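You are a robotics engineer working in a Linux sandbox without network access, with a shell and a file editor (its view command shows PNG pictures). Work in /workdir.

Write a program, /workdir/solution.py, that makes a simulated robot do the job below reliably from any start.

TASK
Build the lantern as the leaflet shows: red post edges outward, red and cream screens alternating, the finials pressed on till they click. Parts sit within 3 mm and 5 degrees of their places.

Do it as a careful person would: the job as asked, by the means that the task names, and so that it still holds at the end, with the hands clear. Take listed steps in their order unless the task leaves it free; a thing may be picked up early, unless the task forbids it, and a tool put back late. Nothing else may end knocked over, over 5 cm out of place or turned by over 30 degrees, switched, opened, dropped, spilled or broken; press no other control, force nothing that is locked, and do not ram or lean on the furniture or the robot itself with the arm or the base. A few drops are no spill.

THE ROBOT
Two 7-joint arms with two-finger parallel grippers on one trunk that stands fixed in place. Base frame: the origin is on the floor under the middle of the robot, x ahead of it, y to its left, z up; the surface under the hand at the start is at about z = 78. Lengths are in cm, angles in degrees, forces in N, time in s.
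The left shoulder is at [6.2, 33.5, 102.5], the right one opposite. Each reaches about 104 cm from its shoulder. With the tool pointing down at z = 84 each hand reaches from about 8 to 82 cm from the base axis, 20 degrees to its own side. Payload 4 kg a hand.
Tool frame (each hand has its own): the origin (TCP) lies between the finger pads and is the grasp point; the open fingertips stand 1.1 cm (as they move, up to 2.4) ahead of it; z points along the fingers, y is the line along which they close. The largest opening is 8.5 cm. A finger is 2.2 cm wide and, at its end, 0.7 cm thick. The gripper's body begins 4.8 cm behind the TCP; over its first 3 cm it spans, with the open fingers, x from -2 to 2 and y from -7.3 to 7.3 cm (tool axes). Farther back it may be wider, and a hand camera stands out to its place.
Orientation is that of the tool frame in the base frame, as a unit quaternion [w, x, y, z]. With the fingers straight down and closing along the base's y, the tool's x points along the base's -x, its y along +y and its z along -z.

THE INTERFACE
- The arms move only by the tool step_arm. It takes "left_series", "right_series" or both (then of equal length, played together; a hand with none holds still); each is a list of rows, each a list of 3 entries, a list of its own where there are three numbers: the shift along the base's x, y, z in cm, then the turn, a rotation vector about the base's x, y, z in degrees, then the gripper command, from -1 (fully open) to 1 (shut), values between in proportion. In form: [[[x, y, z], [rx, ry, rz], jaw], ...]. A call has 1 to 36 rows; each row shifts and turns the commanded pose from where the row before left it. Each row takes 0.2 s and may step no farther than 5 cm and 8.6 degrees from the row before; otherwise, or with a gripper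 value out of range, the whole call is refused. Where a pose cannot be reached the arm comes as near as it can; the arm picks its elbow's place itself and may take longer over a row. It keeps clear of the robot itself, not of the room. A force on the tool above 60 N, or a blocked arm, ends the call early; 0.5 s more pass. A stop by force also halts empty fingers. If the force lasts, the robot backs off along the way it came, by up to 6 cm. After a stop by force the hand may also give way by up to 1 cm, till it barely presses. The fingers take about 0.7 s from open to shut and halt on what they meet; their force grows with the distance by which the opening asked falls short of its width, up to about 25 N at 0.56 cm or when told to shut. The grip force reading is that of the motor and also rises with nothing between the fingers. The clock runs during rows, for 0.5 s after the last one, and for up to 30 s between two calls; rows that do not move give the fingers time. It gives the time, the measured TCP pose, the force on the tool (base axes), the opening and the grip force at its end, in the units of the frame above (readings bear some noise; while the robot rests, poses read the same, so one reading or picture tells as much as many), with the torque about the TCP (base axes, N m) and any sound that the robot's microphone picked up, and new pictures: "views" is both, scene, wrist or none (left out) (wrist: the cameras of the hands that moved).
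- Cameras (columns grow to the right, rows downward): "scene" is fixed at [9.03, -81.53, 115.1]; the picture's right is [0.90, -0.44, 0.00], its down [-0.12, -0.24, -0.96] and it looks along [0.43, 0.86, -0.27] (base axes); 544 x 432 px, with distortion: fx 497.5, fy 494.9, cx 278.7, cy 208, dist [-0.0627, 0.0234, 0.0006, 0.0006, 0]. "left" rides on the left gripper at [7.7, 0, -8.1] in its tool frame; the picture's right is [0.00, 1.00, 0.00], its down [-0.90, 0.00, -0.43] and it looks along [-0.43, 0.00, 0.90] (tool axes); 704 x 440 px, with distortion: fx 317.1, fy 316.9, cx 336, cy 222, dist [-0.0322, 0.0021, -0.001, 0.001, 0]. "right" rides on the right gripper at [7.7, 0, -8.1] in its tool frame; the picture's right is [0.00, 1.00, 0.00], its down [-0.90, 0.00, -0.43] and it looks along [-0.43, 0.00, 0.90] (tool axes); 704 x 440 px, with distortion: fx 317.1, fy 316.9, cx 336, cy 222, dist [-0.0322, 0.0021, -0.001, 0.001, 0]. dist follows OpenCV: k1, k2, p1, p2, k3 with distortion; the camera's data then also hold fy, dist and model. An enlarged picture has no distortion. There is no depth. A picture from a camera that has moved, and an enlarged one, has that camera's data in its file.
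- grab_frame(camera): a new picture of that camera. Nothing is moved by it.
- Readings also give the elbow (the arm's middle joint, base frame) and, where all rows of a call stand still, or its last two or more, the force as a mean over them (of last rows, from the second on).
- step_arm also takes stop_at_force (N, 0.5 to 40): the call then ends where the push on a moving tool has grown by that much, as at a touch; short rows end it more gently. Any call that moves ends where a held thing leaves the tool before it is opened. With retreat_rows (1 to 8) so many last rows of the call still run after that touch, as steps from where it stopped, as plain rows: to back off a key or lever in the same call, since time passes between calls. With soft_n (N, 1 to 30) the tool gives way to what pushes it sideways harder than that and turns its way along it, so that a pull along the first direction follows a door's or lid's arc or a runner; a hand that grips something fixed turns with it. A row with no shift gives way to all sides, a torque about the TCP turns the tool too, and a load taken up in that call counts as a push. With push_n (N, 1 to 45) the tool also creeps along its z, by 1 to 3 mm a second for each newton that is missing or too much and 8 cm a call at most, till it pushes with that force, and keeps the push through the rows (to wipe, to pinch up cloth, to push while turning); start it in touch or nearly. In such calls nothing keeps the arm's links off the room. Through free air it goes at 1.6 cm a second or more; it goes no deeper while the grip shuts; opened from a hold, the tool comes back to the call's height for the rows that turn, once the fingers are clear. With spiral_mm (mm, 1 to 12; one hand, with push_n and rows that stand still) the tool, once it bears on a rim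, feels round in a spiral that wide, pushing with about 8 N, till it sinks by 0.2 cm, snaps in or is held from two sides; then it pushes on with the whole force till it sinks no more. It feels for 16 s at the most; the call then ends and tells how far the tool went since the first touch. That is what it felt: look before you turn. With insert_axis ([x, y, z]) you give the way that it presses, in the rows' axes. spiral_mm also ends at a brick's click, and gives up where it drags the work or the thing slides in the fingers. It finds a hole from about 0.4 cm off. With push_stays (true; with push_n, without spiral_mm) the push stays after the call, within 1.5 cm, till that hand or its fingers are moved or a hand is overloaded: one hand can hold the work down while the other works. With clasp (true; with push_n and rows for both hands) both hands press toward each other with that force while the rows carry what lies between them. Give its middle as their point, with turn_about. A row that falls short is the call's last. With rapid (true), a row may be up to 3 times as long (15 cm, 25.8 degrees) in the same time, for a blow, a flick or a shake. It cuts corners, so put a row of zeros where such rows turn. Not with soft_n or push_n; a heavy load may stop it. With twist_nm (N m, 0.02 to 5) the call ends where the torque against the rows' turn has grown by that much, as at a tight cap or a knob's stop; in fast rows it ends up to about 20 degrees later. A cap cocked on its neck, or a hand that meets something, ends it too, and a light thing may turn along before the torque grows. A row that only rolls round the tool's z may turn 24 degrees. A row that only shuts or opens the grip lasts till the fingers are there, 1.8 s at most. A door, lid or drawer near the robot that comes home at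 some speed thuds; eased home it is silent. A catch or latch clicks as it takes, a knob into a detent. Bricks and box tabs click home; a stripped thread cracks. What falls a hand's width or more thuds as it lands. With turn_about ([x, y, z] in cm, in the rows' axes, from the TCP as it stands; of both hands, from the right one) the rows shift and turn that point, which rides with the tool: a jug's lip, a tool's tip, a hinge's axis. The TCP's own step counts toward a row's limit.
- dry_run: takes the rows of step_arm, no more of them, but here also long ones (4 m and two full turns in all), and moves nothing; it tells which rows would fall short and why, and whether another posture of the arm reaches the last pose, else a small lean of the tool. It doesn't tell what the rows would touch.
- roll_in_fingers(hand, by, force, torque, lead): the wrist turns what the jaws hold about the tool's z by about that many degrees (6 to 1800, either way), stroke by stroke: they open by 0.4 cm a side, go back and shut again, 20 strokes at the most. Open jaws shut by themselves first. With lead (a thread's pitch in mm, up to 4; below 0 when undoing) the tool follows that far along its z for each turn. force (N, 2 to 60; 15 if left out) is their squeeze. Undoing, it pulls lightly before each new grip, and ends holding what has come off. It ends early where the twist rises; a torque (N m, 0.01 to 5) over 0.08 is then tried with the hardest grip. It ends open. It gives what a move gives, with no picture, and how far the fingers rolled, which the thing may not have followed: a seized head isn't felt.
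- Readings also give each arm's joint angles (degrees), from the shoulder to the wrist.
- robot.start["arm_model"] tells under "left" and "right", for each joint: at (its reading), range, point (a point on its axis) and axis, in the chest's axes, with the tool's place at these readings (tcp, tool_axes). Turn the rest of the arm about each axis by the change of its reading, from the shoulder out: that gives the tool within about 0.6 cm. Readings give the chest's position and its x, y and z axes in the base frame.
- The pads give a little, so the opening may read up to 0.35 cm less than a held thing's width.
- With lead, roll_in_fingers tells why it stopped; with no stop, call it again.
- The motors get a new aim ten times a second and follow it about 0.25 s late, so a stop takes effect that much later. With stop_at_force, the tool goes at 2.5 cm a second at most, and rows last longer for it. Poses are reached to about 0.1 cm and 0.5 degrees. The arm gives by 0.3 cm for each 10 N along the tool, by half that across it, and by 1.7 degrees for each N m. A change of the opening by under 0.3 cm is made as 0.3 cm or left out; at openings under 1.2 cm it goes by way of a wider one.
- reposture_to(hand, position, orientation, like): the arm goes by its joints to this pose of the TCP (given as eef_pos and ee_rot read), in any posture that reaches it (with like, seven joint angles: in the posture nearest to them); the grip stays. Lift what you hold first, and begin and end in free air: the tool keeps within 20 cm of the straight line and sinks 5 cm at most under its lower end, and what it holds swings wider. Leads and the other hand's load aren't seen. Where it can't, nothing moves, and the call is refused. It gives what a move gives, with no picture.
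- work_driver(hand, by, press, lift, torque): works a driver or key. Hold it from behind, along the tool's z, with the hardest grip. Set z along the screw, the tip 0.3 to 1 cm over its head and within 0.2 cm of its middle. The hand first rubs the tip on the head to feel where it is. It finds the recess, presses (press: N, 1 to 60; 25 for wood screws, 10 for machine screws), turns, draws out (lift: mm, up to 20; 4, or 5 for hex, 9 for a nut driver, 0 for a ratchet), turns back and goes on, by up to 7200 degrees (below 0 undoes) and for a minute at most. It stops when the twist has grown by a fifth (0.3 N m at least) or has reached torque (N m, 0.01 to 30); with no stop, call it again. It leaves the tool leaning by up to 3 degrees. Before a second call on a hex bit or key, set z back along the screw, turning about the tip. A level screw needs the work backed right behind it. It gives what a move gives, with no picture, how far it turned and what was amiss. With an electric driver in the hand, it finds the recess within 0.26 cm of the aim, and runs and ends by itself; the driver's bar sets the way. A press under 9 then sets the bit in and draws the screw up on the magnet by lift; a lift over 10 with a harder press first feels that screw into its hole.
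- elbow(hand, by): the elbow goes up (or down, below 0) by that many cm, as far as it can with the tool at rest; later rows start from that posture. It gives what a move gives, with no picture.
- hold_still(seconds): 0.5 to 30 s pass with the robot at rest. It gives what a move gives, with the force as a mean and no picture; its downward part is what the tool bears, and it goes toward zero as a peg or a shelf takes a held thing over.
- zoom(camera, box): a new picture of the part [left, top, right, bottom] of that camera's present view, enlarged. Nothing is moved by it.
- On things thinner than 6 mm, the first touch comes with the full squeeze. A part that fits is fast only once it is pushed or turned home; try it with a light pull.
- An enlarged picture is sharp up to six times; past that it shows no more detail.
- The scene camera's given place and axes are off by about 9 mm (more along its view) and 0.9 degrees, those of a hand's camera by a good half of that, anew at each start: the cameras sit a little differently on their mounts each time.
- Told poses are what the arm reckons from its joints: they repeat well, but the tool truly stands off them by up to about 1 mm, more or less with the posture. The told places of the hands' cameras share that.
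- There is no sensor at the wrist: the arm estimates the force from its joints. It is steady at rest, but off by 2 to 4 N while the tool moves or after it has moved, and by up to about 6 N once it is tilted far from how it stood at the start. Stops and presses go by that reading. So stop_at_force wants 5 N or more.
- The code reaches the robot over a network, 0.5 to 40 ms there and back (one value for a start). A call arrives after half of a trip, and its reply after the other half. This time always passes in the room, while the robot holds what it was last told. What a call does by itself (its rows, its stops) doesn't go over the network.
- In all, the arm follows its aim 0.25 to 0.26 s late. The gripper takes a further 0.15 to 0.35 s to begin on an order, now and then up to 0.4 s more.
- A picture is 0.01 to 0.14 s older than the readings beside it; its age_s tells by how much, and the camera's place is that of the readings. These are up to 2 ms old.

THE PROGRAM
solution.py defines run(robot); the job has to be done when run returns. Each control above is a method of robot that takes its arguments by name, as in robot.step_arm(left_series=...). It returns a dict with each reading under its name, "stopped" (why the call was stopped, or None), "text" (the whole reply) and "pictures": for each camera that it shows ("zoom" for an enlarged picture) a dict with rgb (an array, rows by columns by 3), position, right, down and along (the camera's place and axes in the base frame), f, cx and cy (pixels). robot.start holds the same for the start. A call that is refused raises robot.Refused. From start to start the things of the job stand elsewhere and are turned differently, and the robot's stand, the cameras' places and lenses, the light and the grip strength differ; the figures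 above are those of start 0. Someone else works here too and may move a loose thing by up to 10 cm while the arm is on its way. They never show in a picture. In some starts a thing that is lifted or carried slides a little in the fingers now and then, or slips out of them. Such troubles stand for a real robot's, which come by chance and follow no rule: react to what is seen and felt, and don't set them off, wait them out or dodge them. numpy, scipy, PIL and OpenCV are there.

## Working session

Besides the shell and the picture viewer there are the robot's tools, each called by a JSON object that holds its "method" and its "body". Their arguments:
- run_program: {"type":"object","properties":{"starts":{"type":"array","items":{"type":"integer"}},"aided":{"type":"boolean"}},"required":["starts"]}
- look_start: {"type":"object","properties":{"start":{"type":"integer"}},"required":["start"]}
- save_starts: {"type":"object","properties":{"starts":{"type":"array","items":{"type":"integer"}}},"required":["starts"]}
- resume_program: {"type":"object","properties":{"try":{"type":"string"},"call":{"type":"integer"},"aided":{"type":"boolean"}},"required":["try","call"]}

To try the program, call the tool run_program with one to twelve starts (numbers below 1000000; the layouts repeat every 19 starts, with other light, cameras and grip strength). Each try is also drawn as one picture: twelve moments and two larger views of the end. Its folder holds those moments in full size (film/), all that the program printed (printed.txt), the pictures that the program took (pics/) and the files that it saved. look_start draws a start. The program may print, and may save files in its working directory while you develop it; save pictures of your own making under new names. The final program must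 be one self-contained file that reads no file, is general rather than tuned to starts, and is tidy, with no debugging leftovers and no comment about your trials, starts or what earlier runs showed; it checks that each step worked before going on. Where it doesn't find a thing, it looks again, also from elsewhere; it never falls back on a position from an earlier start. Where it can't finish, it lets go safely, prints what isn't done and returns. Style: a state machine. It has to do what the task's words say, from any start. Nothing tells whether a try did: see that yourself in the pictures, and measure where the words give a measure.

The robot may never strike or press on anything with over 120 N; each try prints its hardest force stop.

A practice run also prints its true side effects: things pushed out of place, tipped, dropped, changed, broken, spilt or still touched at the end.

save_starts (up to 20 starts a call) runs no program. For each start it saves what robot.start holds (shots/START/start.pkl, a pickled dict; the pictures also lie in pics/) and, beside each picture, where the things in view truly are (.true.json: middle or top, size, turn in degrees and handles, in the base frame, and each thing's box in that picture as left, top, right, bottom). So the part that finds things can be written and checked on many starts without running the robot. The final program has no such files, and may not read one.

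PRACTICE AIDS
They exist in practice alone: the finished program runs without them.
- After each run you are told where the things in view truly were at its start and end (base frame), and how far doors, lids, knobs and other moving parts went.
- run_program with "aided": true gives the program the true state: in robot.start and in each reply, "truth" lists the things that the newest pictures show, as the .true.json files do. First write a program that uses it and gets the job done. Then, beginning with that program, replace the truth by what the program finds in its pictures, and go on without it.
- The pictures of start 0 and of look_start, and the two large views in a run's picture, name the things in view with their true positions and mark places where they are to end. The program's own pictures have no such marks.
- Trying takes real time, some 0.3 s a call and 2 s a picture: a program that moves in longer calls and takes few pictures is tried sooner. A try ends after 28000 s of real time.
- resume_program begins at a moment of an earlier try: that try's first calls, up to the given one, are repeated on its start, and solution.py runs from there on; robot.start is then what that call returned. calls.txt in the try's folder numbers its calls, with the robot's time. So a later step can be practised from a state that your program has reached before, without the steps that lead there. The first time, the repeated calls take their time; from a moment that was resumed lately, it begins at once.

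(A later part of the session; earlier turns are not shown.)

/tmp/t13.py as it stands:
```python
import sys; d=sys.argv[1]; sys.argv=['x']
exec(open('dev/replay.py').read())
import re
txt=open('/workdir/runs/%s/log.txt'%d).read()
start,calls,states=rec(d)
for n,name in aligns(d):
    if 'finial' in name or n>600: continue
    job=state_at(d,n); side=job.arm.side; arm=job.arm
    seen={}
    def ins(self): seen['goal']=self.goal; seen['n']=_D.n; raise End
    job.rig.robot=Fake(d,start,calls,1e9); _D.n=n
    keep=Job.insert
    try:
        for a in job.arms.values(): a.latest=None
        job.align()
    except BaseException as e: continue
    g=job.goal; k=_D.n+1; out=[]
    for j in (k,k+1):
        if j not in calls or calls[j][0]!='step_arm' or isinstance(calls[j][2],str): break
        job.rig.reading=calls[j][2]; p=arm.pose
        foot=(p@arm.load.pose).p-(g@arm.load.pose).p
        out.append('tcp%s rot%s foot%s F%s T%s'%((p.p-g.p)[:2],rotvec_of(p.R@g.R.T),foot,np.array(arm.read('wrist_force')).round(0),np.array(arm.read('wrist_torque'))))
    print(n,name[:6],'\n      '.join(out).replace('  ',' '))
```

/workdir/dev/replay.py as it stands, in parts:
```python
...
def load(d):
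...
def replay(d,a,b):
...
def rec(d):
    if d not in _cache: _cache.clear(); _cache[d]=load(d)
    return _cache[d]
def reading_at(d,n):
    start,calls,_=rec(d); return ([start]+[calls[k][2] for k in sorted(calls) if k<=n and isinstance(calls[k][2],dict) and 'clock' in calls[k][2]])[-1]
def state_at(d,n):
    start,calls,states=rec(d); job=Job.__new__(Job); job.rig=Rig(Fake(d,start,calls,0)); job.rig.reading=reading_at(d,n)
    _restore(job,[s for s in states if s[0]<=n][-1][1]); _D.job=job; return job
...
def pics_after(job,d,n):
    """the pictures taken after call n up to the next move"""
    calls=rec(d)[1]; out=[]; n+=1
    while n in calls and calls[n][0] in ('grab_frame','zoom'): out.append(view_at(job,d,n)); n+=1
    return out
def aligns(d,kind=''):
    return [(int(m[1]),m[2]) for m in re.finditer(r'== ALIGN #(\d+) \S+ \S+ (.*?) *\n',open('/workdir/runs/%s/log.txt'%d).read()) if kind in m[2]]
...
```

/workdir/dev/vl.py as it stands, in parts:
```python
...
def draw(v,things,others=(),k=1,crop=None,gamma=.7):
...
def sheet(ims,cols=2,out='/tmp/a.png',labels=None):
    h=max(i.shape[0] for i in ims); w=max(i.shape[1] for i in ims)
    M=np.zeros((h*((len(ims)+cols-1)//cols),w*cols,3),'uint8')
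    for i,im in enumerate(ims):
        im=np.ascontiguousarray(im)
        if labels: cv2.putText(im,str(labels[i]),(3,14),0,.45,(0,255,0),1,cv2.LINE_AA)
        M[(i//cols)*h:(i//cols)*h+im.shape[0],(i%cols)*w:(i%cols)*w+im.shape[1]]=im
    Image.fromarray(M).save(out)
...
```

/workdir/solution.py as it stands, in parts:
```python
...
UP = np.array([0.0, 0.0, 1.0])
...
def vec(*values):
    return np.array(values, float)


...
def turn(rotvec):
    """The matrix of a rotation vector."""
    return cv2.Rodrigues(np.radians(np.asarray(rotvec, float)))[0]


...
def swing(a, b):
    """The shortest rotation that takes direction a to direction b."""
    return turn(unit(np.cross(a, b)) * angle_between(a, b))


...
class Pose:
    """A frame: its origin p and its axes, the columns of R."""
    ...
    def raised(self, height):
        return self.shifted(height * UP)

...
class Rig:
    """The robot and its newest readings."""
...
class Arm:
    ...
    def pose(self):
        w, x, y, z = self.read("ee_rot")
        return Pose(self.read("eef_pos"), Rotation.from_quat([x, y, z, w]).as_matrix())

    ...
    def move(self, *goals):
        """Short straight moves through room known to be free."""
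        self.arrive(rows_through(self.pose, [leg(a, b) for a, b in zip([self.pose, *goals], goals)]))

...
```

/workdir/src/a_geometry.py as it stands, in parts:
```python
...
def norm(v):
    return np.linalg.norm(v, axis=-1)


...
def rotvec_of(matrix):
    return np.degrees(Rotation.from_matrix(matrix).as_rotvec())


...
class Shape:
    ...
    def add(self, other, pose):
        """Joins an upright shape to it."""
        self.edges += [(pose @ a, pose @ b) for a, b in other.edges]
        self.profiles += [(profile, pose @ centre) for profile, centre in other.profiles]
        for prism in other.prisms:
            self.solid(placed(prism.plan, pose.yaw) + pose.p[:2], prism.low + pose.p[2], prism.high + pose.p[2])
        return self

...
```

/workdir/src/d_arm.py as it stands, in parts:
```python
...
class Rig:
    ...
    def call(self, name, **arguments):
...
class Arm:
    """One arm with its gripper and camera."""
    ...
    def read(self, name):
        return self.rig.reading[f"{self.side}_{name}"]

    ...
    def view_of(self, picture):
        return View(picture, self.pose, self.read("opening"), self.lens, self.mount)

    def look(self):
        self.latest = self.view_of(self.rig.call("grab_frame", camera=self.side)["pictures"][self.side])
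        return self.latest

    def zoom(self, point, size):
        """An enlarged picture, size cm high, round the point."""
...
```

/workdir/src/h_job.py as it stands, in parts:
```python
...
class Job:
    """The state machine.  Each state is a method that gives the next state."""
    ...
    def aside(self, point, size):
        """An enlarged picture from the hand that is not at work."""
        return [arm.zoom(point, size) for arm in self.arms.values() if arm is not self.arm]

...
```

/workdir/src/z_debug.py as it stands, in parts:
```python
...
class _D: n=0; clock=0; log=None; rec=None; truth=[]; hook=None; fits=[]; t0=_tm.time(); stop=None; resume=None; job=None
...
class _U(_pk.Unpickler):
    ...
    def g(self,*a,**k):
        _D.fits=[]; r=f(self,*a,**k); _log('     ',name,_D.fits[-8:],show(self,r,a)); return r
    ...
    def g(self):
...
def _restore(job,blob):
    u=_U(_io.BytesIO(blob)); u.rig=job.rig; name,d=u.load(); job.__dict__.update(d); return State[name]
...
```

```bash
cd /workdir && python3 - <<'EOF'
s=open('/tmp/t13.py').read()
s=s.replace("for n,name in aligns(d):","""def zoom(self,point,size):
    if calls[_D.n+1][0]=='grab_frame': self.look()
    return self.view_of(self.rig.call('zoom')['pictures']['zoom'])
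Arm.zoom=zoom
for n,name in aligns(d):""")
s=s.replace("print(n,name[:6],'\\n      '.join(out)","print(n,name[:4],' | '.join(out)")
s=s.replace("'tcp%s rot%s foot%s F%s T%s'%((p.p-g.p)[:2],rotvec_of(p.R@g.R.T),foot,np.array(arm.read('wrist_force')).round(0),np.array(arm.read('wrist_torque')))","'t%s r%s f%s'%((p.p-g.p)[:2],rotvec_of(p.R@g.R.T).round(1),foot)+(' F%s T%s'%(np.array(arm.read('wrist_force')).round(0),np.array(arm.read('wrist_torque'))) if j>k and foot[2]>0.7 else '')")
open('/tmp/t13.py','w').write(s)
EOF
(for r in 012_start6 012_start3 012_start9 012_start8; do python3 /tmp/t13.py $r > /tmp/o_$r.txt 2>&1 & done; wait; for r in 012_start6 012_start3 012_start9 012_start8; do echo $r; head -11 /tmp/o_$r.txt | sed 's/0\././g; s/  */ /g'; done) | cut -c1-170
```

```text
012_start6
95 post t[.02 .01] r[-.1 .2 -.1] f[-.02 . 2.01] | t[.05 .01] r[ .1 .2 -.1] f[.02 .03 .1 ]
116 post t[ .05 -.01] r[ .2 -.2 .1] f[.08 .03 2.08] | t[.06 .01] r[-.1 -. .1] f[ .07 -.02 .14]
136 post t[.02 .02] r[-.2 -. .1] f[ .03 -.03 2.08] | t[ .09 -.03] r[-.2 -. .1] f[ .1 -.08 1.53] F[ 1. -2. 2.] T[ .1 .07 -.31]
159 post t[ .04 -.04] r[-.1 -. .1] f[ .05 -.06 2.08] | t[ .02 -.02] r[-.1 -.2 -.3] f[ .06 -.03 -.02]
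180 post t[ .05 -.03] r[-.2 .1 .2] f[ .03 -.08 2.06] | t[ .07 -.04] r[-.1 .1 .2] f[ .05 -.07 1.47] F[ 2. -2. 1.] T[ .48 .14 -.11]
202 post t[.05 . ] r[ .1 -. -.2] f[.05 .03 2.08] | t[ .03 -.01] r[ .1 -. -.2] f[.03 .02 1.85] F[ 1. -1. 1.] T[ .12 .1 -.23]
227 red t[-.03 -.02] r[-.1 -.2 -.2] f[ .01 -.03 12.56] | t[-.03 .05] r[-.1 .3 -.2] f[-.09 .04 .02]
249 red t[ .01 -.1 ] r[ .1 -.1 .1] f[ .03 -.09 12.55] | t[ .02 -.05] r[-. .1 .1] f[-. -.05 -.01]
270 red t[ .03 -.05] r[-. . -.1] f[ .02 -.05 12.56] | t[-. -.03] r[-. . -.1] f[-.01 -.03 . ]
290 crea t[.04 .03] r[ .1 -.1 -.1] f[ .05 .05 12.55] | t[.04 .11] r[-.1 -.3 -.2] f[ .09 .1 -. ]
311 crea t[-.03 -.02] r[-.1 -.1 . ] f[-.01 -.04 12.61] | t[ .02 -.04] r[-.1 -.1 . ] f[ .04 -.06 12.02] F[. 1. 1.] T[-.13 .01 . ]
012_start3
171 post t[-.03 .01] r[. .2 . ] f[-.07 .02 2.04] | t[.04 .01] r[-. . .] f[.03 .01 .19]
192 post t[.01 .04] r[ .2 .1 -.1] f[. .08 2.04] | t[.01 . ] r[ .2 -. -. ] f[.02 .04 .07]
213 post t[.07 .02] r[-.1 .2 .1] f[.04 .01 2.08] | t[.03 .03] r[. .1 .1] f[.01 .04 .14]
233 post t[-.03 -.06] r[-. -.1 .1] f[-.02 -.07 2.08] | t[ .08 -.05] r[-.2 .1 -.3] f[ .07 -.09 .14]
253 post t[-.06 -. ] r[ . .1 -.1] f[-.09 . 2.1 ] | t[-.06 -.01] r[ . .1 -.1] f[-.09 -.01 .15]
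273 post t[ .01 -.11] r[-.1 -. -. ] f[ .01 -.13 2.09] | t[ .02 -.09] r[ . . -.] f[ .01 -.09 .12]
295 red t[.01 .06] r[ .3 -.2 .2] f[ .04 .12 12.6 ] | t[.02 .12] r[ .3 -.2 .2] f[ .05 .18 12.05] F[-. -. .] T[ .09 -.13 .13]
315 red t[-.05 -.12] r[-.1 -.1 . ] f[-.04 -.13 12.59] | t[ .01 -.11] r[ . -.2 . ] f[ .05 -.11 1.89] F[-1. . -.] T[-.05 -.09 .08]
324 red t[-.03 -.09] r[ .2 .2 -.1] f[-.07 -.05 12.61] | t[ .14 -.09] r[ .3 -.3 -.2] f[ .2 -.04 8.08] F[ 1. 1. -1.] T[-.1 -.05 .15]
333 red t[-.01 -.06] r[-.1 .4 .2] f[-.08 -.07 12.55] | t[.02 .03] r[-.2 -.3 .3] f[.08 . 7.97] F[-. 1. .] T[-.03 -.09 -.01]
342 red t[-.04 -.09] r[ .1 .6 -.4] f[-.15 -.08 12.55] | t[-.01 -.03] r[-.2 .2 -.4] f[-.04 -.07 7.98] F[ . -1. .] T[ .05 -.09 -.04]
012_start9
56 cand t[.04 .04] r[-. -.3 . ] f[.06 .04 2.06] | t[.05 .03] r[ . -.1 . ] f[.06 .03 .02]
77 post t[-. .01] r[ .1 -.2 . ] f[.05 .02 2.03] | t[.01 .04] r[ .1 -.2 . ] f[.06 .05 .14]
98 post t[-. .07] r[-.1 .2 -.2] f[-.03 .04 2.13] | t[.02 .07] r[-.1 .2 -.2] f[-.01 .04 .14]
118 post t[-.03 -.02] r[ .2 .2 -.2] f[-.08 .01 2.05] | t[ .01 -.06] r[.1 .1 .3] f[-.01 -.03 .12]
138 post t[-.06 .04] r[ .1 -. -.2] f[-.06 .07 2.07] | t[-.03 .02] r[ . -.1 -.2] f[-.01 .02 .14]
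158 post t[.03 . ] r[-.2 .1 .3] f[ . -.04 2.12] | t[ .05 -.08] r[.3 . .3] f[ .04 -.02 .13]
178 post t[-.02 .04] r[-.3 .3 .3] f[-.07 -.02 2.11] | t[ .01 -.03] r[-.2 .1 -.2] f[ . -.07 .11]
201 red t[-.02 -.04] r[ .1 .1 -.2] f[-.03 -.03 12.56] | t[-.03 -.05] r[ .1 -.1 -.1] f[-.01 -.03 12. ] F[. . 2.] T[-.07 .3 -.02]
216 red t[-.03 -.05] r[-. .3 .1] f[-.09 -.05 12.4 ] | t[-.03 -.11] r[-.2 -.4 -. ] f[ .04 -.14 9.56] F[ . -. .] T[ . -.04 .02]
225 red t[-.07 -. ] r[-.1 -. .1] f[-.06 -.01 12.58] | t[.05 .04] r[-.1 -. -. ] f[.06 .03 7.75] F[1. 1. 1.] T[-.09 .01 .16]
234 red t[-.06 -.1 ] r[ .1 .4 -.1] f[-.14 -.08 12.64] | t[-.01 -.1 ] r[ . .1 -.2] f[-.02 -.09 6.71] F[ . -. .] T[ .16 -.03 .11]
012_start8
103 post t[.03 .03] r[.3 .2 . ] f[-.01 .08 2.06] | t[ .04 -.02] r[.2 .1 . ] f[.03 .02 .14]
123 post t[-. -.01] r[-.3 .1 -. ] f[-.02 -.05 2.01] | t[.01 .03] r[-.2 . -. ] f[. . .13]
144 post t[-.03 .06] r[-.3 -.4 .2] f[.04 .01 2.13] | t[.03 .03] r[-.1 .1 .2] f[.02 .01 .11]
165 post t[-.09 .02] r[ .2 -.1 -.1] f[-.06 .07 2.15] | t[-.05 .03] r[-.1 -.1 -.1] f[-.03 .01 .13]
186 post t[-.01 . ] r[-.1 -.1 -.2] f[ .01 -.01 2.03] | t[ .08 -.14] r[ .1 -.1 .2] f[ .1 -.12 .4 ]
206 post t[-. .] r[-. -.1 .1] f[.01 . 2.12] | t[-. -.09] r[.1 .1 .1] f[-.01 -.08 .13]
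228 red t[-.06 -. ] r[-.1 -.3 . ] f[ . -.02 12.59] | t[-.03 .08] r[-.2 .1 -. ] f[-.04 .04 -.03]
250 red t[-.03 -. ] r[ . .2 -. ] f[-.08 -. 12.54] | t[ .04 -.01] r[ . .2 -. ] f[-.01 -.01 12.02] F[-2. 1. .] T[-.2 -.07 -.03]
```

```bash
cd /workdir && cat > dev/e7.py <<'EOF'
def run(robot):
    np.set_printoptions(precision=2, suppress=True, linewidth=200)
    rig=Rig(robot); rnd=np.random.default_rng(1); out=open('e7.txt','w'); data=[]
    import pickle
    for side in ('left','right'):
        arm=Arm(rig,side)
        for trial in range(10):
            goal=Pose(vec(48+rnd.uniform(-6,10),arm.sign*rnd.uniform(8,16),118),arm.pose.R@turn([0,0,rnd.uniform(-8,8)]))
            goal=Pose(goal.p,swing(goal.axis,-UP)@goal.R); goal.p[2]=108 if side=='left' else 110
            arm.move(goal.raised(3),goal)
            def raw(rows,**k): 
                rig.call('step_arm',**{side+'_series':rows},**k); p=arm.pose
                data.append((side,trial,rows,k,p.p-goal.p,rotvec_of(p.R@goal.R.T))); return p
            p=arm.pose; data.append((side,trial,None,{},p.p-goal.p,rotvec_of(p.R@goal.R.T)))
            if trial%5==0:
                for k in range(3): raw([[[0,0,0],[0,0,0],-1]])
            else:
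                for k in range(3):
                    p=arm.pose; raw([[(goal.p-p.p).tolist(),(rotvec_of(goal.R@p.R.T)*(trial%2)).tolist(),-1]])
            raw([[[0,0,-0.1],[0,0,0],-1]]*6,stop_at_force=6)
            raw([[[0,0,-0.1],[0,0,0],-1]]*6,stop_at_force=6)
            arm.aim=arm.pose
    pickle.dump(data,open('e7.pkl','wb'))
EOF
cat src/a_*.py src/b_*.py src/c_*.py src/d_*.py dev/e7.py > solution.py
```

```text
(no output)
```

{"method": "run_program", "body": {"starts": [2], "aided": true}}

```text
start 2: the program crashed; ended at 77 s after 60 calls; force stops 0; side effects: none; picture: runs/013_start2/film.png
truly, at the start (base frame, cm): lantern base middle [41.6, -2.2, 79.3], turned 87.0 degrees; battery candle middle [42.4, 17.0, 82.8], turned -156.0 degrees; top ring middle [39.3, -26.0, 80.5], turned -91.0 degrees; lantern post middle [48.0, 32.2, 86.7], turned -90.0 degrees; lantern screen middle [51.7, -31.5, 84.7], turned -91.0 degrees; lantern post middle [48.0, 25.2, 86.7], turned -90.0 degrees; lantern screen middle [52.0, -21.1, 84.7], turned -91.0 degrees; lantern post middle [48.0, 18.2, 86.7], turned -90.0 degrees; lantern screen middle [56.5, -21.2, 84.7], turned -91.0 degrees; lantern post middle [55.0, 32.2, 86.7], turned -90.0 degrees; lantern screen middle [56.2, -31.6, 84.7], turned -91.0 degrees; lantern post middle [55.0, 25.2, 86.7], turned -90.0 degrees; lantern screen middle [60.7, -31.7, 84.7], turned -91.0 degrees; lantern post middle [55.0, 18.2, 86.7], turned -90.0 degrees; lantern screen middle [61.0, -21.3, 84.7], turned -91.0 degrees; brass finial middle [34.0, 33.5, 80.0], turned -90.0 degrees
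truly, at the end (base frame, cm): lantern base middle [41.6, -2.2, 79.3], turned 87.0 degrees; battery candle middle [42.4, 17.0, 82.8], turned -156.0 degrees; top ring middle [39.3, -26.0, 80.5], turned -91.0 degrees; lantern post middle [48.0, 32.2, 86.7], turned -90.0 degrees; lantern screen middle [51.7, -31.5, 84.7], turned -91.0 degrees; lantern post middle [48.0, 25.2, 86.7], turned -90.0 degrees; lantern screen middle [52.0, -21.1, 84.7], turned -91.0 degrees; lantern post middle [48.0, 18.2, 86.7], turned -90.0 degrees; lantern screen middle [56.5, -21.2, 84.7], turned -91.0 degrees; lantern post middle [55.0, 32.2, 86.7], turned -90.0 degrees; lantern screen middle [56.2, -31.6, 84.7], turned -91.0 degrees; lantern post middle [55.0, 25.2, 86.7], turned -90.0 degrees; lantern screen middle [60.7, -31.7, 84.7], turned -91.0 degrees; lantern post middle [55.0, 18.2, 86.7], turned -90.0 degrees; lantern screen middle [61.0, -21.3, 84.7], turned -91.0 degrees; brass finial middle [34.0, 33.5, 80.0], turned -90.0 degrees
Traceback (most recent call last):
  File "solution.py", line 1119, in run
    arm=Arm(rig,side)
  File "solution.py", line 863, in __init__
    column, shoulder = start["arm_model"][side]["point"][:2]
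                       ~~~~~^^^^^^^^^^^^^
KeyError: 'arm_model'
```

```bash
cd /workdir && sed -i "s/    for side in ('left','right'):/    arms={s:Arm(rig,s) for s in ('left','right')}\n    for side in ('left','right'):/; s/        arm=Arm(rig,side)/        arm=arms[side]\n        if side=='right': arms['left'].move(arms['left'].pose.shifted(vec(-5,25,5)))/" dev/e7.py && cat src/a_*.py src/b_*.py src/c_*.py src/d_*.py dev/e7.py > solution.py
```

```text
(no output)
```

{"method": "run_program", "body": {"starts": [2], "aided": true}}

```text
start 2: the program ran to its end; ended at 157 s after 121 calls; force stops 0; side effects: none; picture: runs/014_start2/film.png
truly, at the start (base frame, cm): lantern base middle [41.6, -2.2, 79.3], turned 87.0 degrees; battery candle middle [42.4, 17.0, 82.8], turned -156.0 degrees; top ring middle [39.3, -26.0, 80.5], turned -91.0 degrees; lantern post middle [48.0, 32.2, 86.7], turned -90.0 degrees; lantern screen middle [51.7, -31.5, 84.7], turned -91.0 degrees; lantern post middle [48.0, 25.2, 86.7], turned -90.0 degrees; lantern screen middle [52.0, -21.1, 84.7], turned -91.0 degrees; lantern post middle [48.0, 18.2, 86.7], turned -90.0 degrees; lantern screen middle [56.5, -21.2, 84.7], turned -91.0 degrees; lantern post middle [55.0, 32.2, 86.7], turned -90.0 degrees; lantern screen middle [56.2, -31.6, 84.7], turned -91.0 degrees; lantern post middle [55.0, 25.2, 86.7], turned -90.0 degrees; lantern screen middle [60.7, -31.7, 84.7], turned -91.0 degrees; lantern post middle [55.0, 18.2, 86.7], turned -90.0 degrees; lantern screen middle [61.0, -21.3, 84.7], turned -91.0 degrees; brass finial middle [34.0, 33.5, 80.0], turned -90.0 degrees
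truly, at the end (base frame, cm): lantern base middle [41.6, -2.2, 79.3], turned 87.0 degrees; battery candle middle [42.4, 17.0, 82.8], turned -156.0 degrees; top ring middle [39.3, -26.0, 80.5], turned -91.0 degrees; lantern post middle [48.0, 32.2, 86.7], turned -90.0 degrees; lantern screen middle [51.7, -31.5, 84.7], turned -91.0 degrees; lantern post middle [48.0, 25.2, 86.7], turned -90.0 degrees; lantern screen middle [52.0, -21.1, 84.7], turned -91.0 degrees; lantern post middle [48.0, 18.2, 86.7], turned -90.0 degrees; lantern screen middle [56.5, -21.2, 84.7], turned -91.0 degrees; lantern post middle [55.0, 32.2, 86.7], turned -90.0 degrees; lantern screen middle [56.2, -31.6, 84.7], turned -91.0 degrees; lantern post middle [55.0, 25.2, 86.7], turned -90.0 degrees; lantern screen middle [60.7, -31.7, 84.7], turned -91.0 degrees; lantern post middle [55.0, 18.2, 86.7], turned -90.0 degrees; lantern screen middle [61.0, -21.3, 84.7], turned -91.0 degrees; brass finial middle [34.0, 33.5, 80.0], turned -90.0 degrees
```

```bash
cd /workdir && cat > /tmp/t14.py <<'EOF'
import pickle,numpy as np,itertools,sys
D=pickle.load(open(sys.argv[1],'rb'))
for (s,t),g in itertools.groupby(D,key=lambda r:r[:2]):
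    g=list(g); print(s[0],t,' | '.join('%3.0f %3.0f %3.0f;%2.0f %2.0f %2.0f'%(*(100*(r[4]+[0,0,0.6*max(0,i-3)])),*(10*r[5])) for i,r in enumerate(g)))
EOF
python3 /tmp/t14.py runs/014_start2/e7.pkl
```

```text
l 0   5  -0  -2; 2  2  0 |   4  -1   0; 2  2  0 |   5  -1   0; 2  2  0 |   5  -1  -1; 2  2  0 |   4  -1   0; 2  2  0 |  -1  -0  -0; 2  2  0
l 1   3   7  -1;-5 -1  2 |  -1  -4  -1; 1  0 -3 |  -1  -3  -3;-0  1  2 |  -1  -3  -2;-0  1  2 |  -2   1   4;-0 -0  2 |  -3   1   4; 1  1  3
l 2  -1   1   2; 1 -3 -1 |  -1  -0   4; 1 -3 -1 |   7   3  -9; 1 -3 -1 |  -1  -2   1; 1 -3 -1 |  -1  -0   4; 1 -3 -1 |  -3  -4   5; 1 -3 -1
l 3   5   0   1;-3 -0 -2 |  -6  -7   1; 2  2 -2 |   4  15  -2; 0 -2  1 |  -2  -4   0; 0 -2  1 |  -2  -8   2; 0 -2  1 |  -2  -7   2; 0 -2  1
l 4  -3   0  -2;-1  2 -0 |  -2  -2   1;-1  2 -0 |   6   5   2;-1  2 -0 |  -4  -1   0;-1  2 -0 |   2  -5  -4;-1  2 -0 |   0  -1  -3;-1  2 -0
l 5   0  -2   0; 2  4 -1 |   0  -2   3; 2  2 -1 |   0  -2   3; 2  4 -1 |   0  -2   2; 2  4 -1 |  -2  -3   4; 2  4 -1 |  -5  -4  -0; 2  4 -1
l 6   7   5  -2; 0 -3  3 |  -5   1   0; 0 -3  3 |  -4   1   0; 0 -3  3 |  -1  -9  -2; 0 -3  3 |   1  -6   5; 0 -3  3 |   0  -4   1; 0 -3  3
l 7   4   8   1;-1  0 -2 |   1  -8   2;-1  0 -2 |  -3   2   2;-1  0  5 |  -4   1  -5; 3  2 -2 |   3   5  -5; 3  2 -2 |   7  -6  -2; 3  2 -2
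l 8  -4   8  -4;-1 -1  2 |   2  -2   6;-1 -1  2 |   1  -2   1;-1 -1  2 |   1  -2   1;-1 -1  2 |  -3  -4   0;-1 -1  2 |  -8   2  -0;-1 -1  2
l 9  -3  -1   0;-4 -1  1 |  10   1  -1; 1  2 -5 |  -2  -6   0; 3 -3  1 |  -4   6  -3; 1  2  1 |  -4   3  -5; 1  2  1 |  -3   5  -6; 1  2  1
r 0   1  -0  -2; 1  1  0 |   0   1   1; 1 -0  0 |   0   1   0; 1  1  0 |   0   1   0; 1  1  0 |  -1   3  -5; 1 -0  0 |  -1  -1  -5; 1  1  0
r 1   3  -2   6;-0 -1  1 |  -2   8  -4;-0 -1 -3 |   3  -2  -1;-0 -1  1 |  -4  -7   3;-3  4  1 |  -2   1   3;-3  4  1 |  -2  -2  -0;-3  4  1
r 2  -3  -0   1; 3 -1 -2 |  -3  -0   1; 3 -1 -2 |  -3  -0   1; 3 -1 -2 |  11  -5   1; 3 -1 -2 |  10  -1   0; 3 -1 -2 |   9  -3  -0; 3 -1 -2
r 3  -3  -4  -4; 0  1  2 |   2   2   1; 0  1 -2 |   1   2   3; 0  1 -2 |   1   2   3; 0  1  2 |  -3   2  -4; 0  1  2 |  -4   1  -9;-1  1  2
r 4   1   0   5;-3 -4  2 |   2   0   8;-3 -4  2 |   1   0  -2;-3 -4  2 |   1   1  -2;-3 -4  2 |  -5   3   1;-3 -4  2 |  -1  -3  -2;-3 -4  2
r 5  -2   2  -2; 4 -1 -2 |  -3   3   1; 4 -1 -2 |  -3   3   0; 4 -1 -2 |  -3   3   0; 4 -1 -2 |  -2   3  -2; 4 -1 -2 |   1   2  -3; 4 -1 -2
r 6  -4  -0   3;-2  2  2 |  -3   1  -5;-2  2  3 |   5   5   5;-2  2  3 |  -1  -3  -4;-2  2  3 |  -3  -0   3;-2  2  3 |  -2  -5  -1;-2  2  3
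r 7  -0   3   1; 1  1 -5 |   3  -6   3;-3 -2  1 |  -1   3  -6; 1  1 -0 |  -0   5   5; 1  1 -0 |   1   0   3; 1  1 -0 |  -1   2   1; 1  1 -0
r 8  -0  -6  -5;-2  1 -0 |  -5   6   9;-3 -0 -0 |  10   1  -3;-3 -0 -0 |   2  -6  -3;-3 -0 -0 |  -4  -3   4;-3 -0 -0 |  -6  -5   2;-3 -0 -0
r 9   3   6  -4;-1 -1  0 |  -0  -4  11; 3  1  0 |  -0   0  -6;-1 -1  0 |   1  -1   0;-1 -1  0 |  -1  -1  -2;-0 -1  0 |  -0   1  -1;-1 -1  0
```

```bash
cd /workdir && cat > /tmp/t15.py <<'EOF'
import sys; sys.argv=['x']
exec(open('dev/replay.py').read())
from collections import defaultdict
S=defaultdict(list); after=[]
def pose(r,s):
    w,x,y,z=r[s+'_ee_rot']; return Pose(r[s+'_eef_pos'],Rotation.from_quat([x,y,z,w]).as_matrix())
for d in ('012_start7','012_start10','011_start2'):
    start,calls,states=rec(d)
    for s in ('left','right'):
        C=pose(start,s); k=0; seq=[]
        for n in sorted(calls):
            name,a,r=calls[n]
            if name=='reposture_to' and a['hand']==s and not isinstance(r,str): C=pose(r,s); k=0
            if name!='step_arm' or s+'_series' not in a or isinstance(r,str): continue
            for row in a[s+'_series']: C=Pose(C.p+row[0],turn(row[1])@C.R)
            p=pose(r,s); e=np.r_[p.p-C.p,rotvec_of(p.R@C.R.T)]
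            if r['stopped'] or norm(e[:3])>0.5 or norm(e[3:])>2:
                if not r['stopped']: after.append((d,s,n,k,e))
                C=p; k=0; continue
            k+=1; S[min(k,4) if k<8 else 8 if k<20 else 20].append(e)
for k in sorted(S): print(k,len(S[k]),np.mean(S[k],0),np.std(S[k],0).round(3))
for a in after[:12]: print(a)
EOF
python3 /tmp/t15.py
```

```text
1 61 [-0.02  0.03 -0.02  0.    0.05 -0.01] [0.04 0.06 0.06 0.26 0.16 0.22]
2 56 [-0.01  0.02 -0.02  0.03  0.06  0.01] [0.05 0.06 0.09 0.2  0.21 0.14]
3 48 [-0.01  0.03 -0.03  0.02  0.07  0.02] [0.07 0.08 0.07 0.23 0.25 0.19]
4 141 [-0.01  0.01 -0.01 -0.05  0.05 -0.03] [0.07 0.06 0.05 0.21 0.22 0.2 ]
8 181 [-0.01 -0.01  0.01 -0.01 -0.03  0.03] [0.1  0.08 0.11 0.19 0.22 0.2 ]
20 311 [-0.03  0.05 -0.04  0.01 -0.    0.02] [0.17 0.1  0.1  0.18 0.19 0.16]
('012_start7', 'left', 140, 9, array([ 0.06, -0.07,  0.5 , -0.16, -0.21,  0.38]))
('012_start7', 'left', 142, 0, array([-0.02, -0.01, -0.54, -0.2 ,  0.18, -0.08]))
('012_start7', 'left', 524, 93, array([ 0.29, -0.26,  1.43, -0.37, -0.75, -0.01]))
('012_start7', 'left', 525, 0, array([-0.28,  0.13, -1.44,  0.35,  0.64, -0.  ]))
('012_start7', 'left', 530, 2, array([ 0.19, -0.15,  1.42, -0.29, -0.67,  0.18]))
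('012_start7', 'left', 531, 0, array([-0.13,  0.12, -1.48,  0.42,  0.79, -0.04]))
('012_start7', 'left', 548, 3, array([-0.06, -0.13,  1.44, -0.85, -0.35,  0.01]))
('012_start7', 'left', 549, 0, array([-0.08,  0.21, -1.5 ,  0.8 ,  0.45,  0.  ]))
('012_start7', 'left', 554, 2, array([ 0.06, -0.21,  1.45, -0.3 , -0.77, -0.09]))
('012_start7', 'left', 555, 0, array([-0.07,  0.12, -1.43,  0.36,  0.64,  0.  ]))
('012_start7', 'right', 66, 10, array([ 0.54,  0.06,  0.31,  0.11, -1.01, -0.24]))
('012_start7', 'right', 67, 0, array([-0.67, -0.1 , -0.5 , -0.16,  0.97,  0.16]))
```

```bash
cd /workdir && cat > /tmp/t15.py <<'EOF'
import sys; sys.argv=['x']
exec(open('dev/replay.py').read())
def pose(r,s):
    w,x,y,z=r[s+'_ee_rot']; return Pose(r[s+'_eef_pos'],Rotation.from_quat([x,y,z,w]).as_matrix())
X=[]
for d in ('012_start7','012_start10','011_start2','011_start5'):
    start,calls,states=rec(d)
    for s in ('left','right'):
        last=None; other=0
        for n in sorted(calls):
            name,a,r=calls[n]
            if isinstance(r,str) or 'clock' not in r: continue
            if name!='step_arm': last=None; continue
            if s+'_series' not in a: other=1; continue
            rows=np.array([row[0] for row in a[s+'_series']]); p=pose(r,s)
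            ok=not r['stopped'] and norm(r[s+'_wrist_force'])<3.5
            if last is not None and ok:
                dd=p.p-last.p-rows.sum(0)
                X.append((d,s,n,dd,len(rows),other,'stop_at_force' in a,(rows.round(2)-rows).sum(0),norm(rows).sum()) if norm(dd)<.3 else None)
            else: X.append(None)
            last=p if ok else None; other=0
        X.append(None)
V=[x for x in X if x]
D=np.array([x[3] for x in V]); R=np.array([x[7] for x in V]); print('rounding corr',np.corrcoef(D.ravel(),R.ravel())[0,1],D.std(0),R.std(0))
for name,f in (('other',lambda x:x[5]),('force',lambda x:x[6]),('long',lambda x:x[8]>10),('short',lambda x:.2<x[8]<10 and not x[6]),('still',lambda x:x[8]<.2)):
    P=np.array([(a[3],b[3]) for a,b in zip(X,X[1:]) if a and b and f(b)]); print(name,len(P),'std',P[:,1].std().round(3),'cov',(P[:,0]*P[:,1]).mean()*1e4)
for L in (1,2,3,5,8):
    P=np.array([sum(x[3] for x in X[i:i+L]) for i in range(len(X)-L) if all(X[i:i+L])]); print(L,len(P),P.std().round(3))
EOF
python3 /tmp/t15.py
```

```text
rounding corr 0.4024322967102986 [0.04 0.04 0.04] [0.02 0.02 0.02]
other 23 std 0.059 cov -4.633874175136621
force 195 std 0.039 cov -5.260137304686793
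long 204 std 0.05 cov -7.723250450705849
short 232 std 0.041 cov -7.167628124648415
still 113 std 0.028 cov -4.266217133219743
1 865 0.042
2 744 0.047
3 629 0.05
5 457 0.055
8 239 0.064
```

```bash
cd /workdir && cat dev/vl.py | sed -n 1,53p | grep -n "def " ; cat > /tmp/t16.py <<'EOF'
import sys; sys.argv=['x']
exec(open('dev/replay.py').read())
ims=[];labels=[]
for d,n in (('012_start9',201),('012_start6',136)):
    job=state_at(d,n); vs=pics_after(job,d,n); arm=job.arm
    for v in [vs[0],vs[1],vs[-1]]:
        ims.append(np.uint8(v.rgb) if v is not vs[-1] else draw(v,[arm.held],[])); labels.append('%s %d'%(d,v.n))
ims=[ims[i] for i in (0,3,1,4,2,5)]
sheet(ims,2)
EOF
rm -f /tmp/a.png; python3 /tmp/t16.py
```

```text
6:def qpose(r,h):
8:def lv(d,n,h=None,mount=None):
12:def draw(v,things,others=(),k=1,crop=None,gamma=.7):
24:def sheet(ims,cols=2,out='/tmp/a.png',labels=None):
32:def truth(s):
39:def edge_resid(thing,views,others=()):
```

View /tmp/a.png

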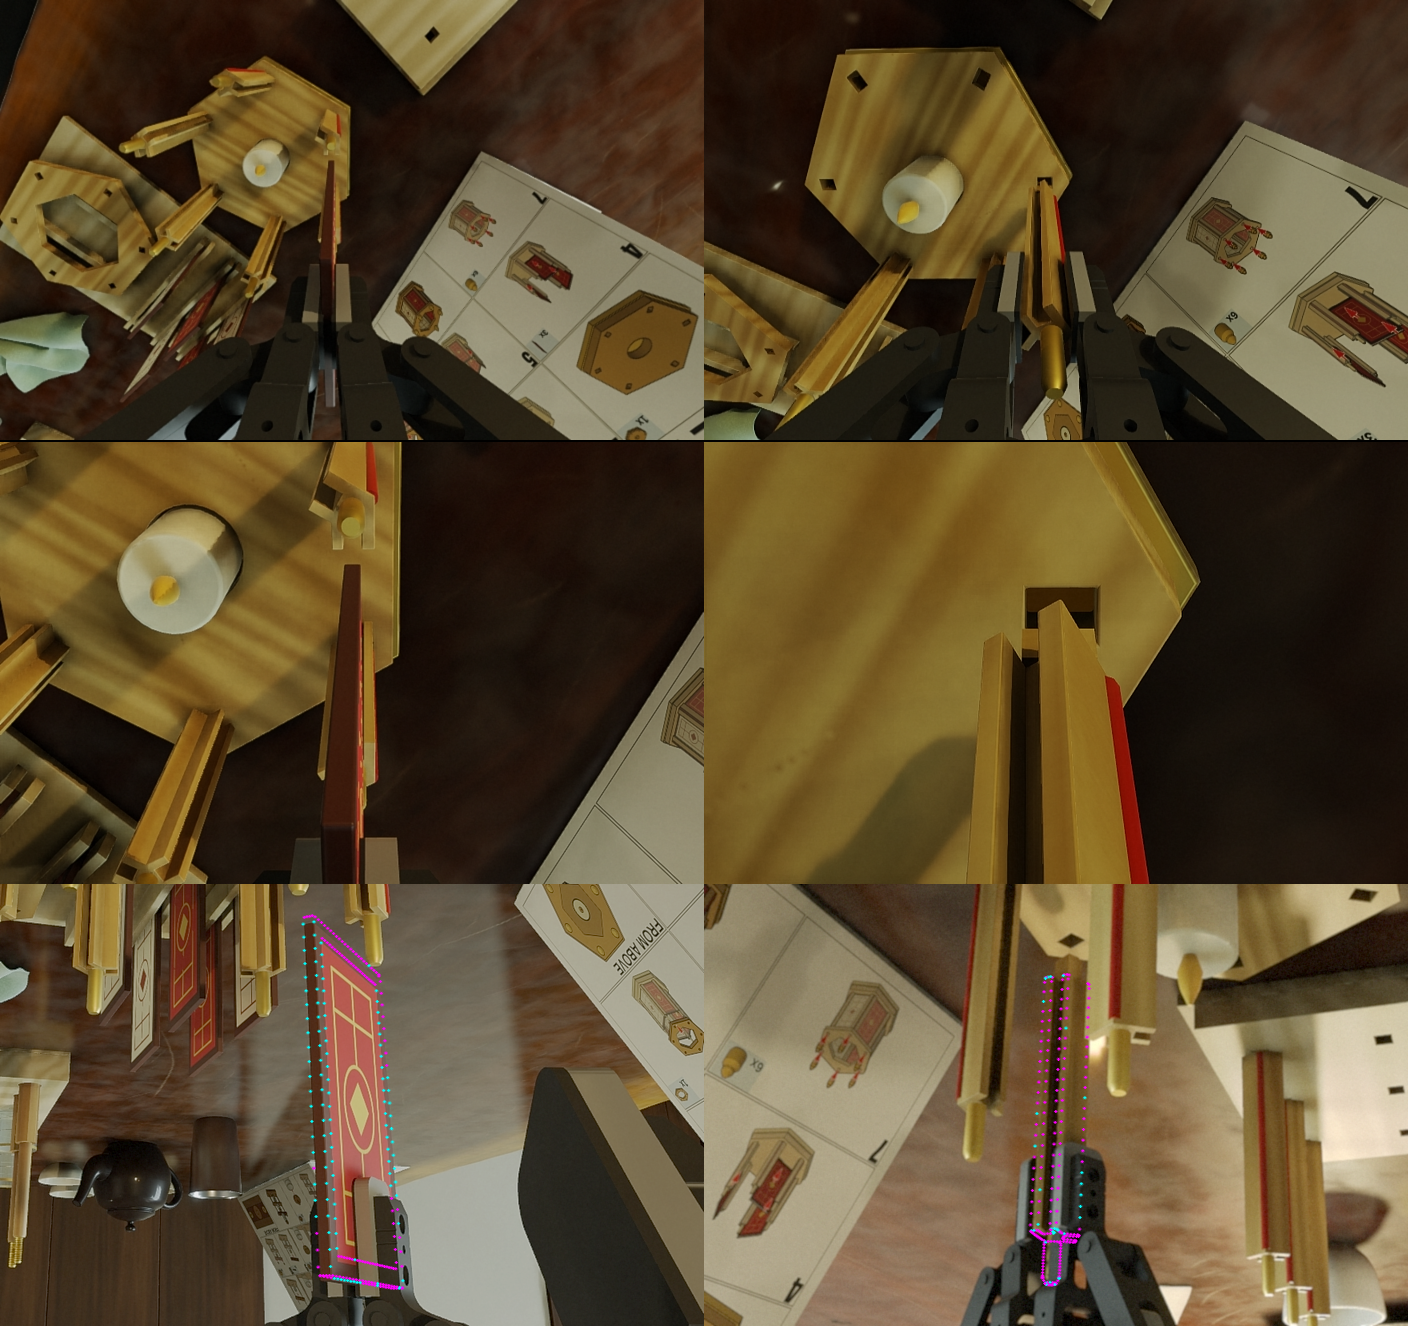

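```bash
cd /workdir && nproc && cat > dev/events.py <<'EOF'
"""events.py: collects the first ALIGN of each part into /tmp/ev/*.pkl"""
import sys; runs=sys.argv[1:]; sys.argv=['x']
exec(open('/workdir/dev/replay.py').read())
os.makedirs('/tmp/ev',exist_ok=True)
for d in runs:
    txt=open('/workdir/runs/%s/log.txt'%d).read(); last=-99; takes=[int(m[1]) for m in re.finditer(r'== TAKE #(\d+)',txt)]; seen=set()
    for n,name in aligns(d):
        t=max(k for k in takes if k<=n)
        if t in seen or n>600: continue
        seen.add(t); calls=rec(d)[1]; pics=[]; k=n+1
        while k in calls and calls[k][0] in ('grab_frame','zoom'): pics.append(calls[k]); k+=1
        blob=[s for s in rec(d)[2] if s[0]<=n][-1][1]
        pickle.dump((d,n,name,blob,reading_at(d,n),pics),open('/tmp/ev/%s_%03d_%s.pkl'%(d,n,name.split('@')[0].split()[-1]),'wb'))
EOF
python3 dev/events.py 012_start3 012_start4 012_start6 012_start7 012_start8 012_start9 012_start10 2>&1 | tail -3; ls -la runs/012_start13/rec.pkl; ls /tmp/ev | sed 's/.*_//' | sort | uniq -c
cat >> dev/replay.py <<'EOF'
def event(path):
    d,n,name,blob,reading,pics=pickle.load(open(path,'rb')); job=Job.__new__(Job); job.rig=Rig.__new__(Rig); job.rig.reading=reading; _restore(job,blob); _D.job=job
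    own=[];aside=[]
    for nm,a,r in pics:
        p=list(r['pictures'].values())[0]; v=job.arms[a['camera']].view_of(dict(p,rgb=cv2.imdecode(np.frombuffer(p['rgb'],'uint8'),1))); v.truth=r.get('truth')
        if a['camera']==job.arm.side:
            if not aside: own.append(v)
        elif nm=='zoom' and not aside: aside.append(v)
    return job,own,aside
EOF
```

```text
2
-rw-r--r-- 1 agent agent 70720485 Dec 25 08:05 runs/012_start13/rec.pkl
      7 candle.pkl
     12 finial.pkl
     42 post.pkl
      2 ring.pkl
     21 screen.pkl
```

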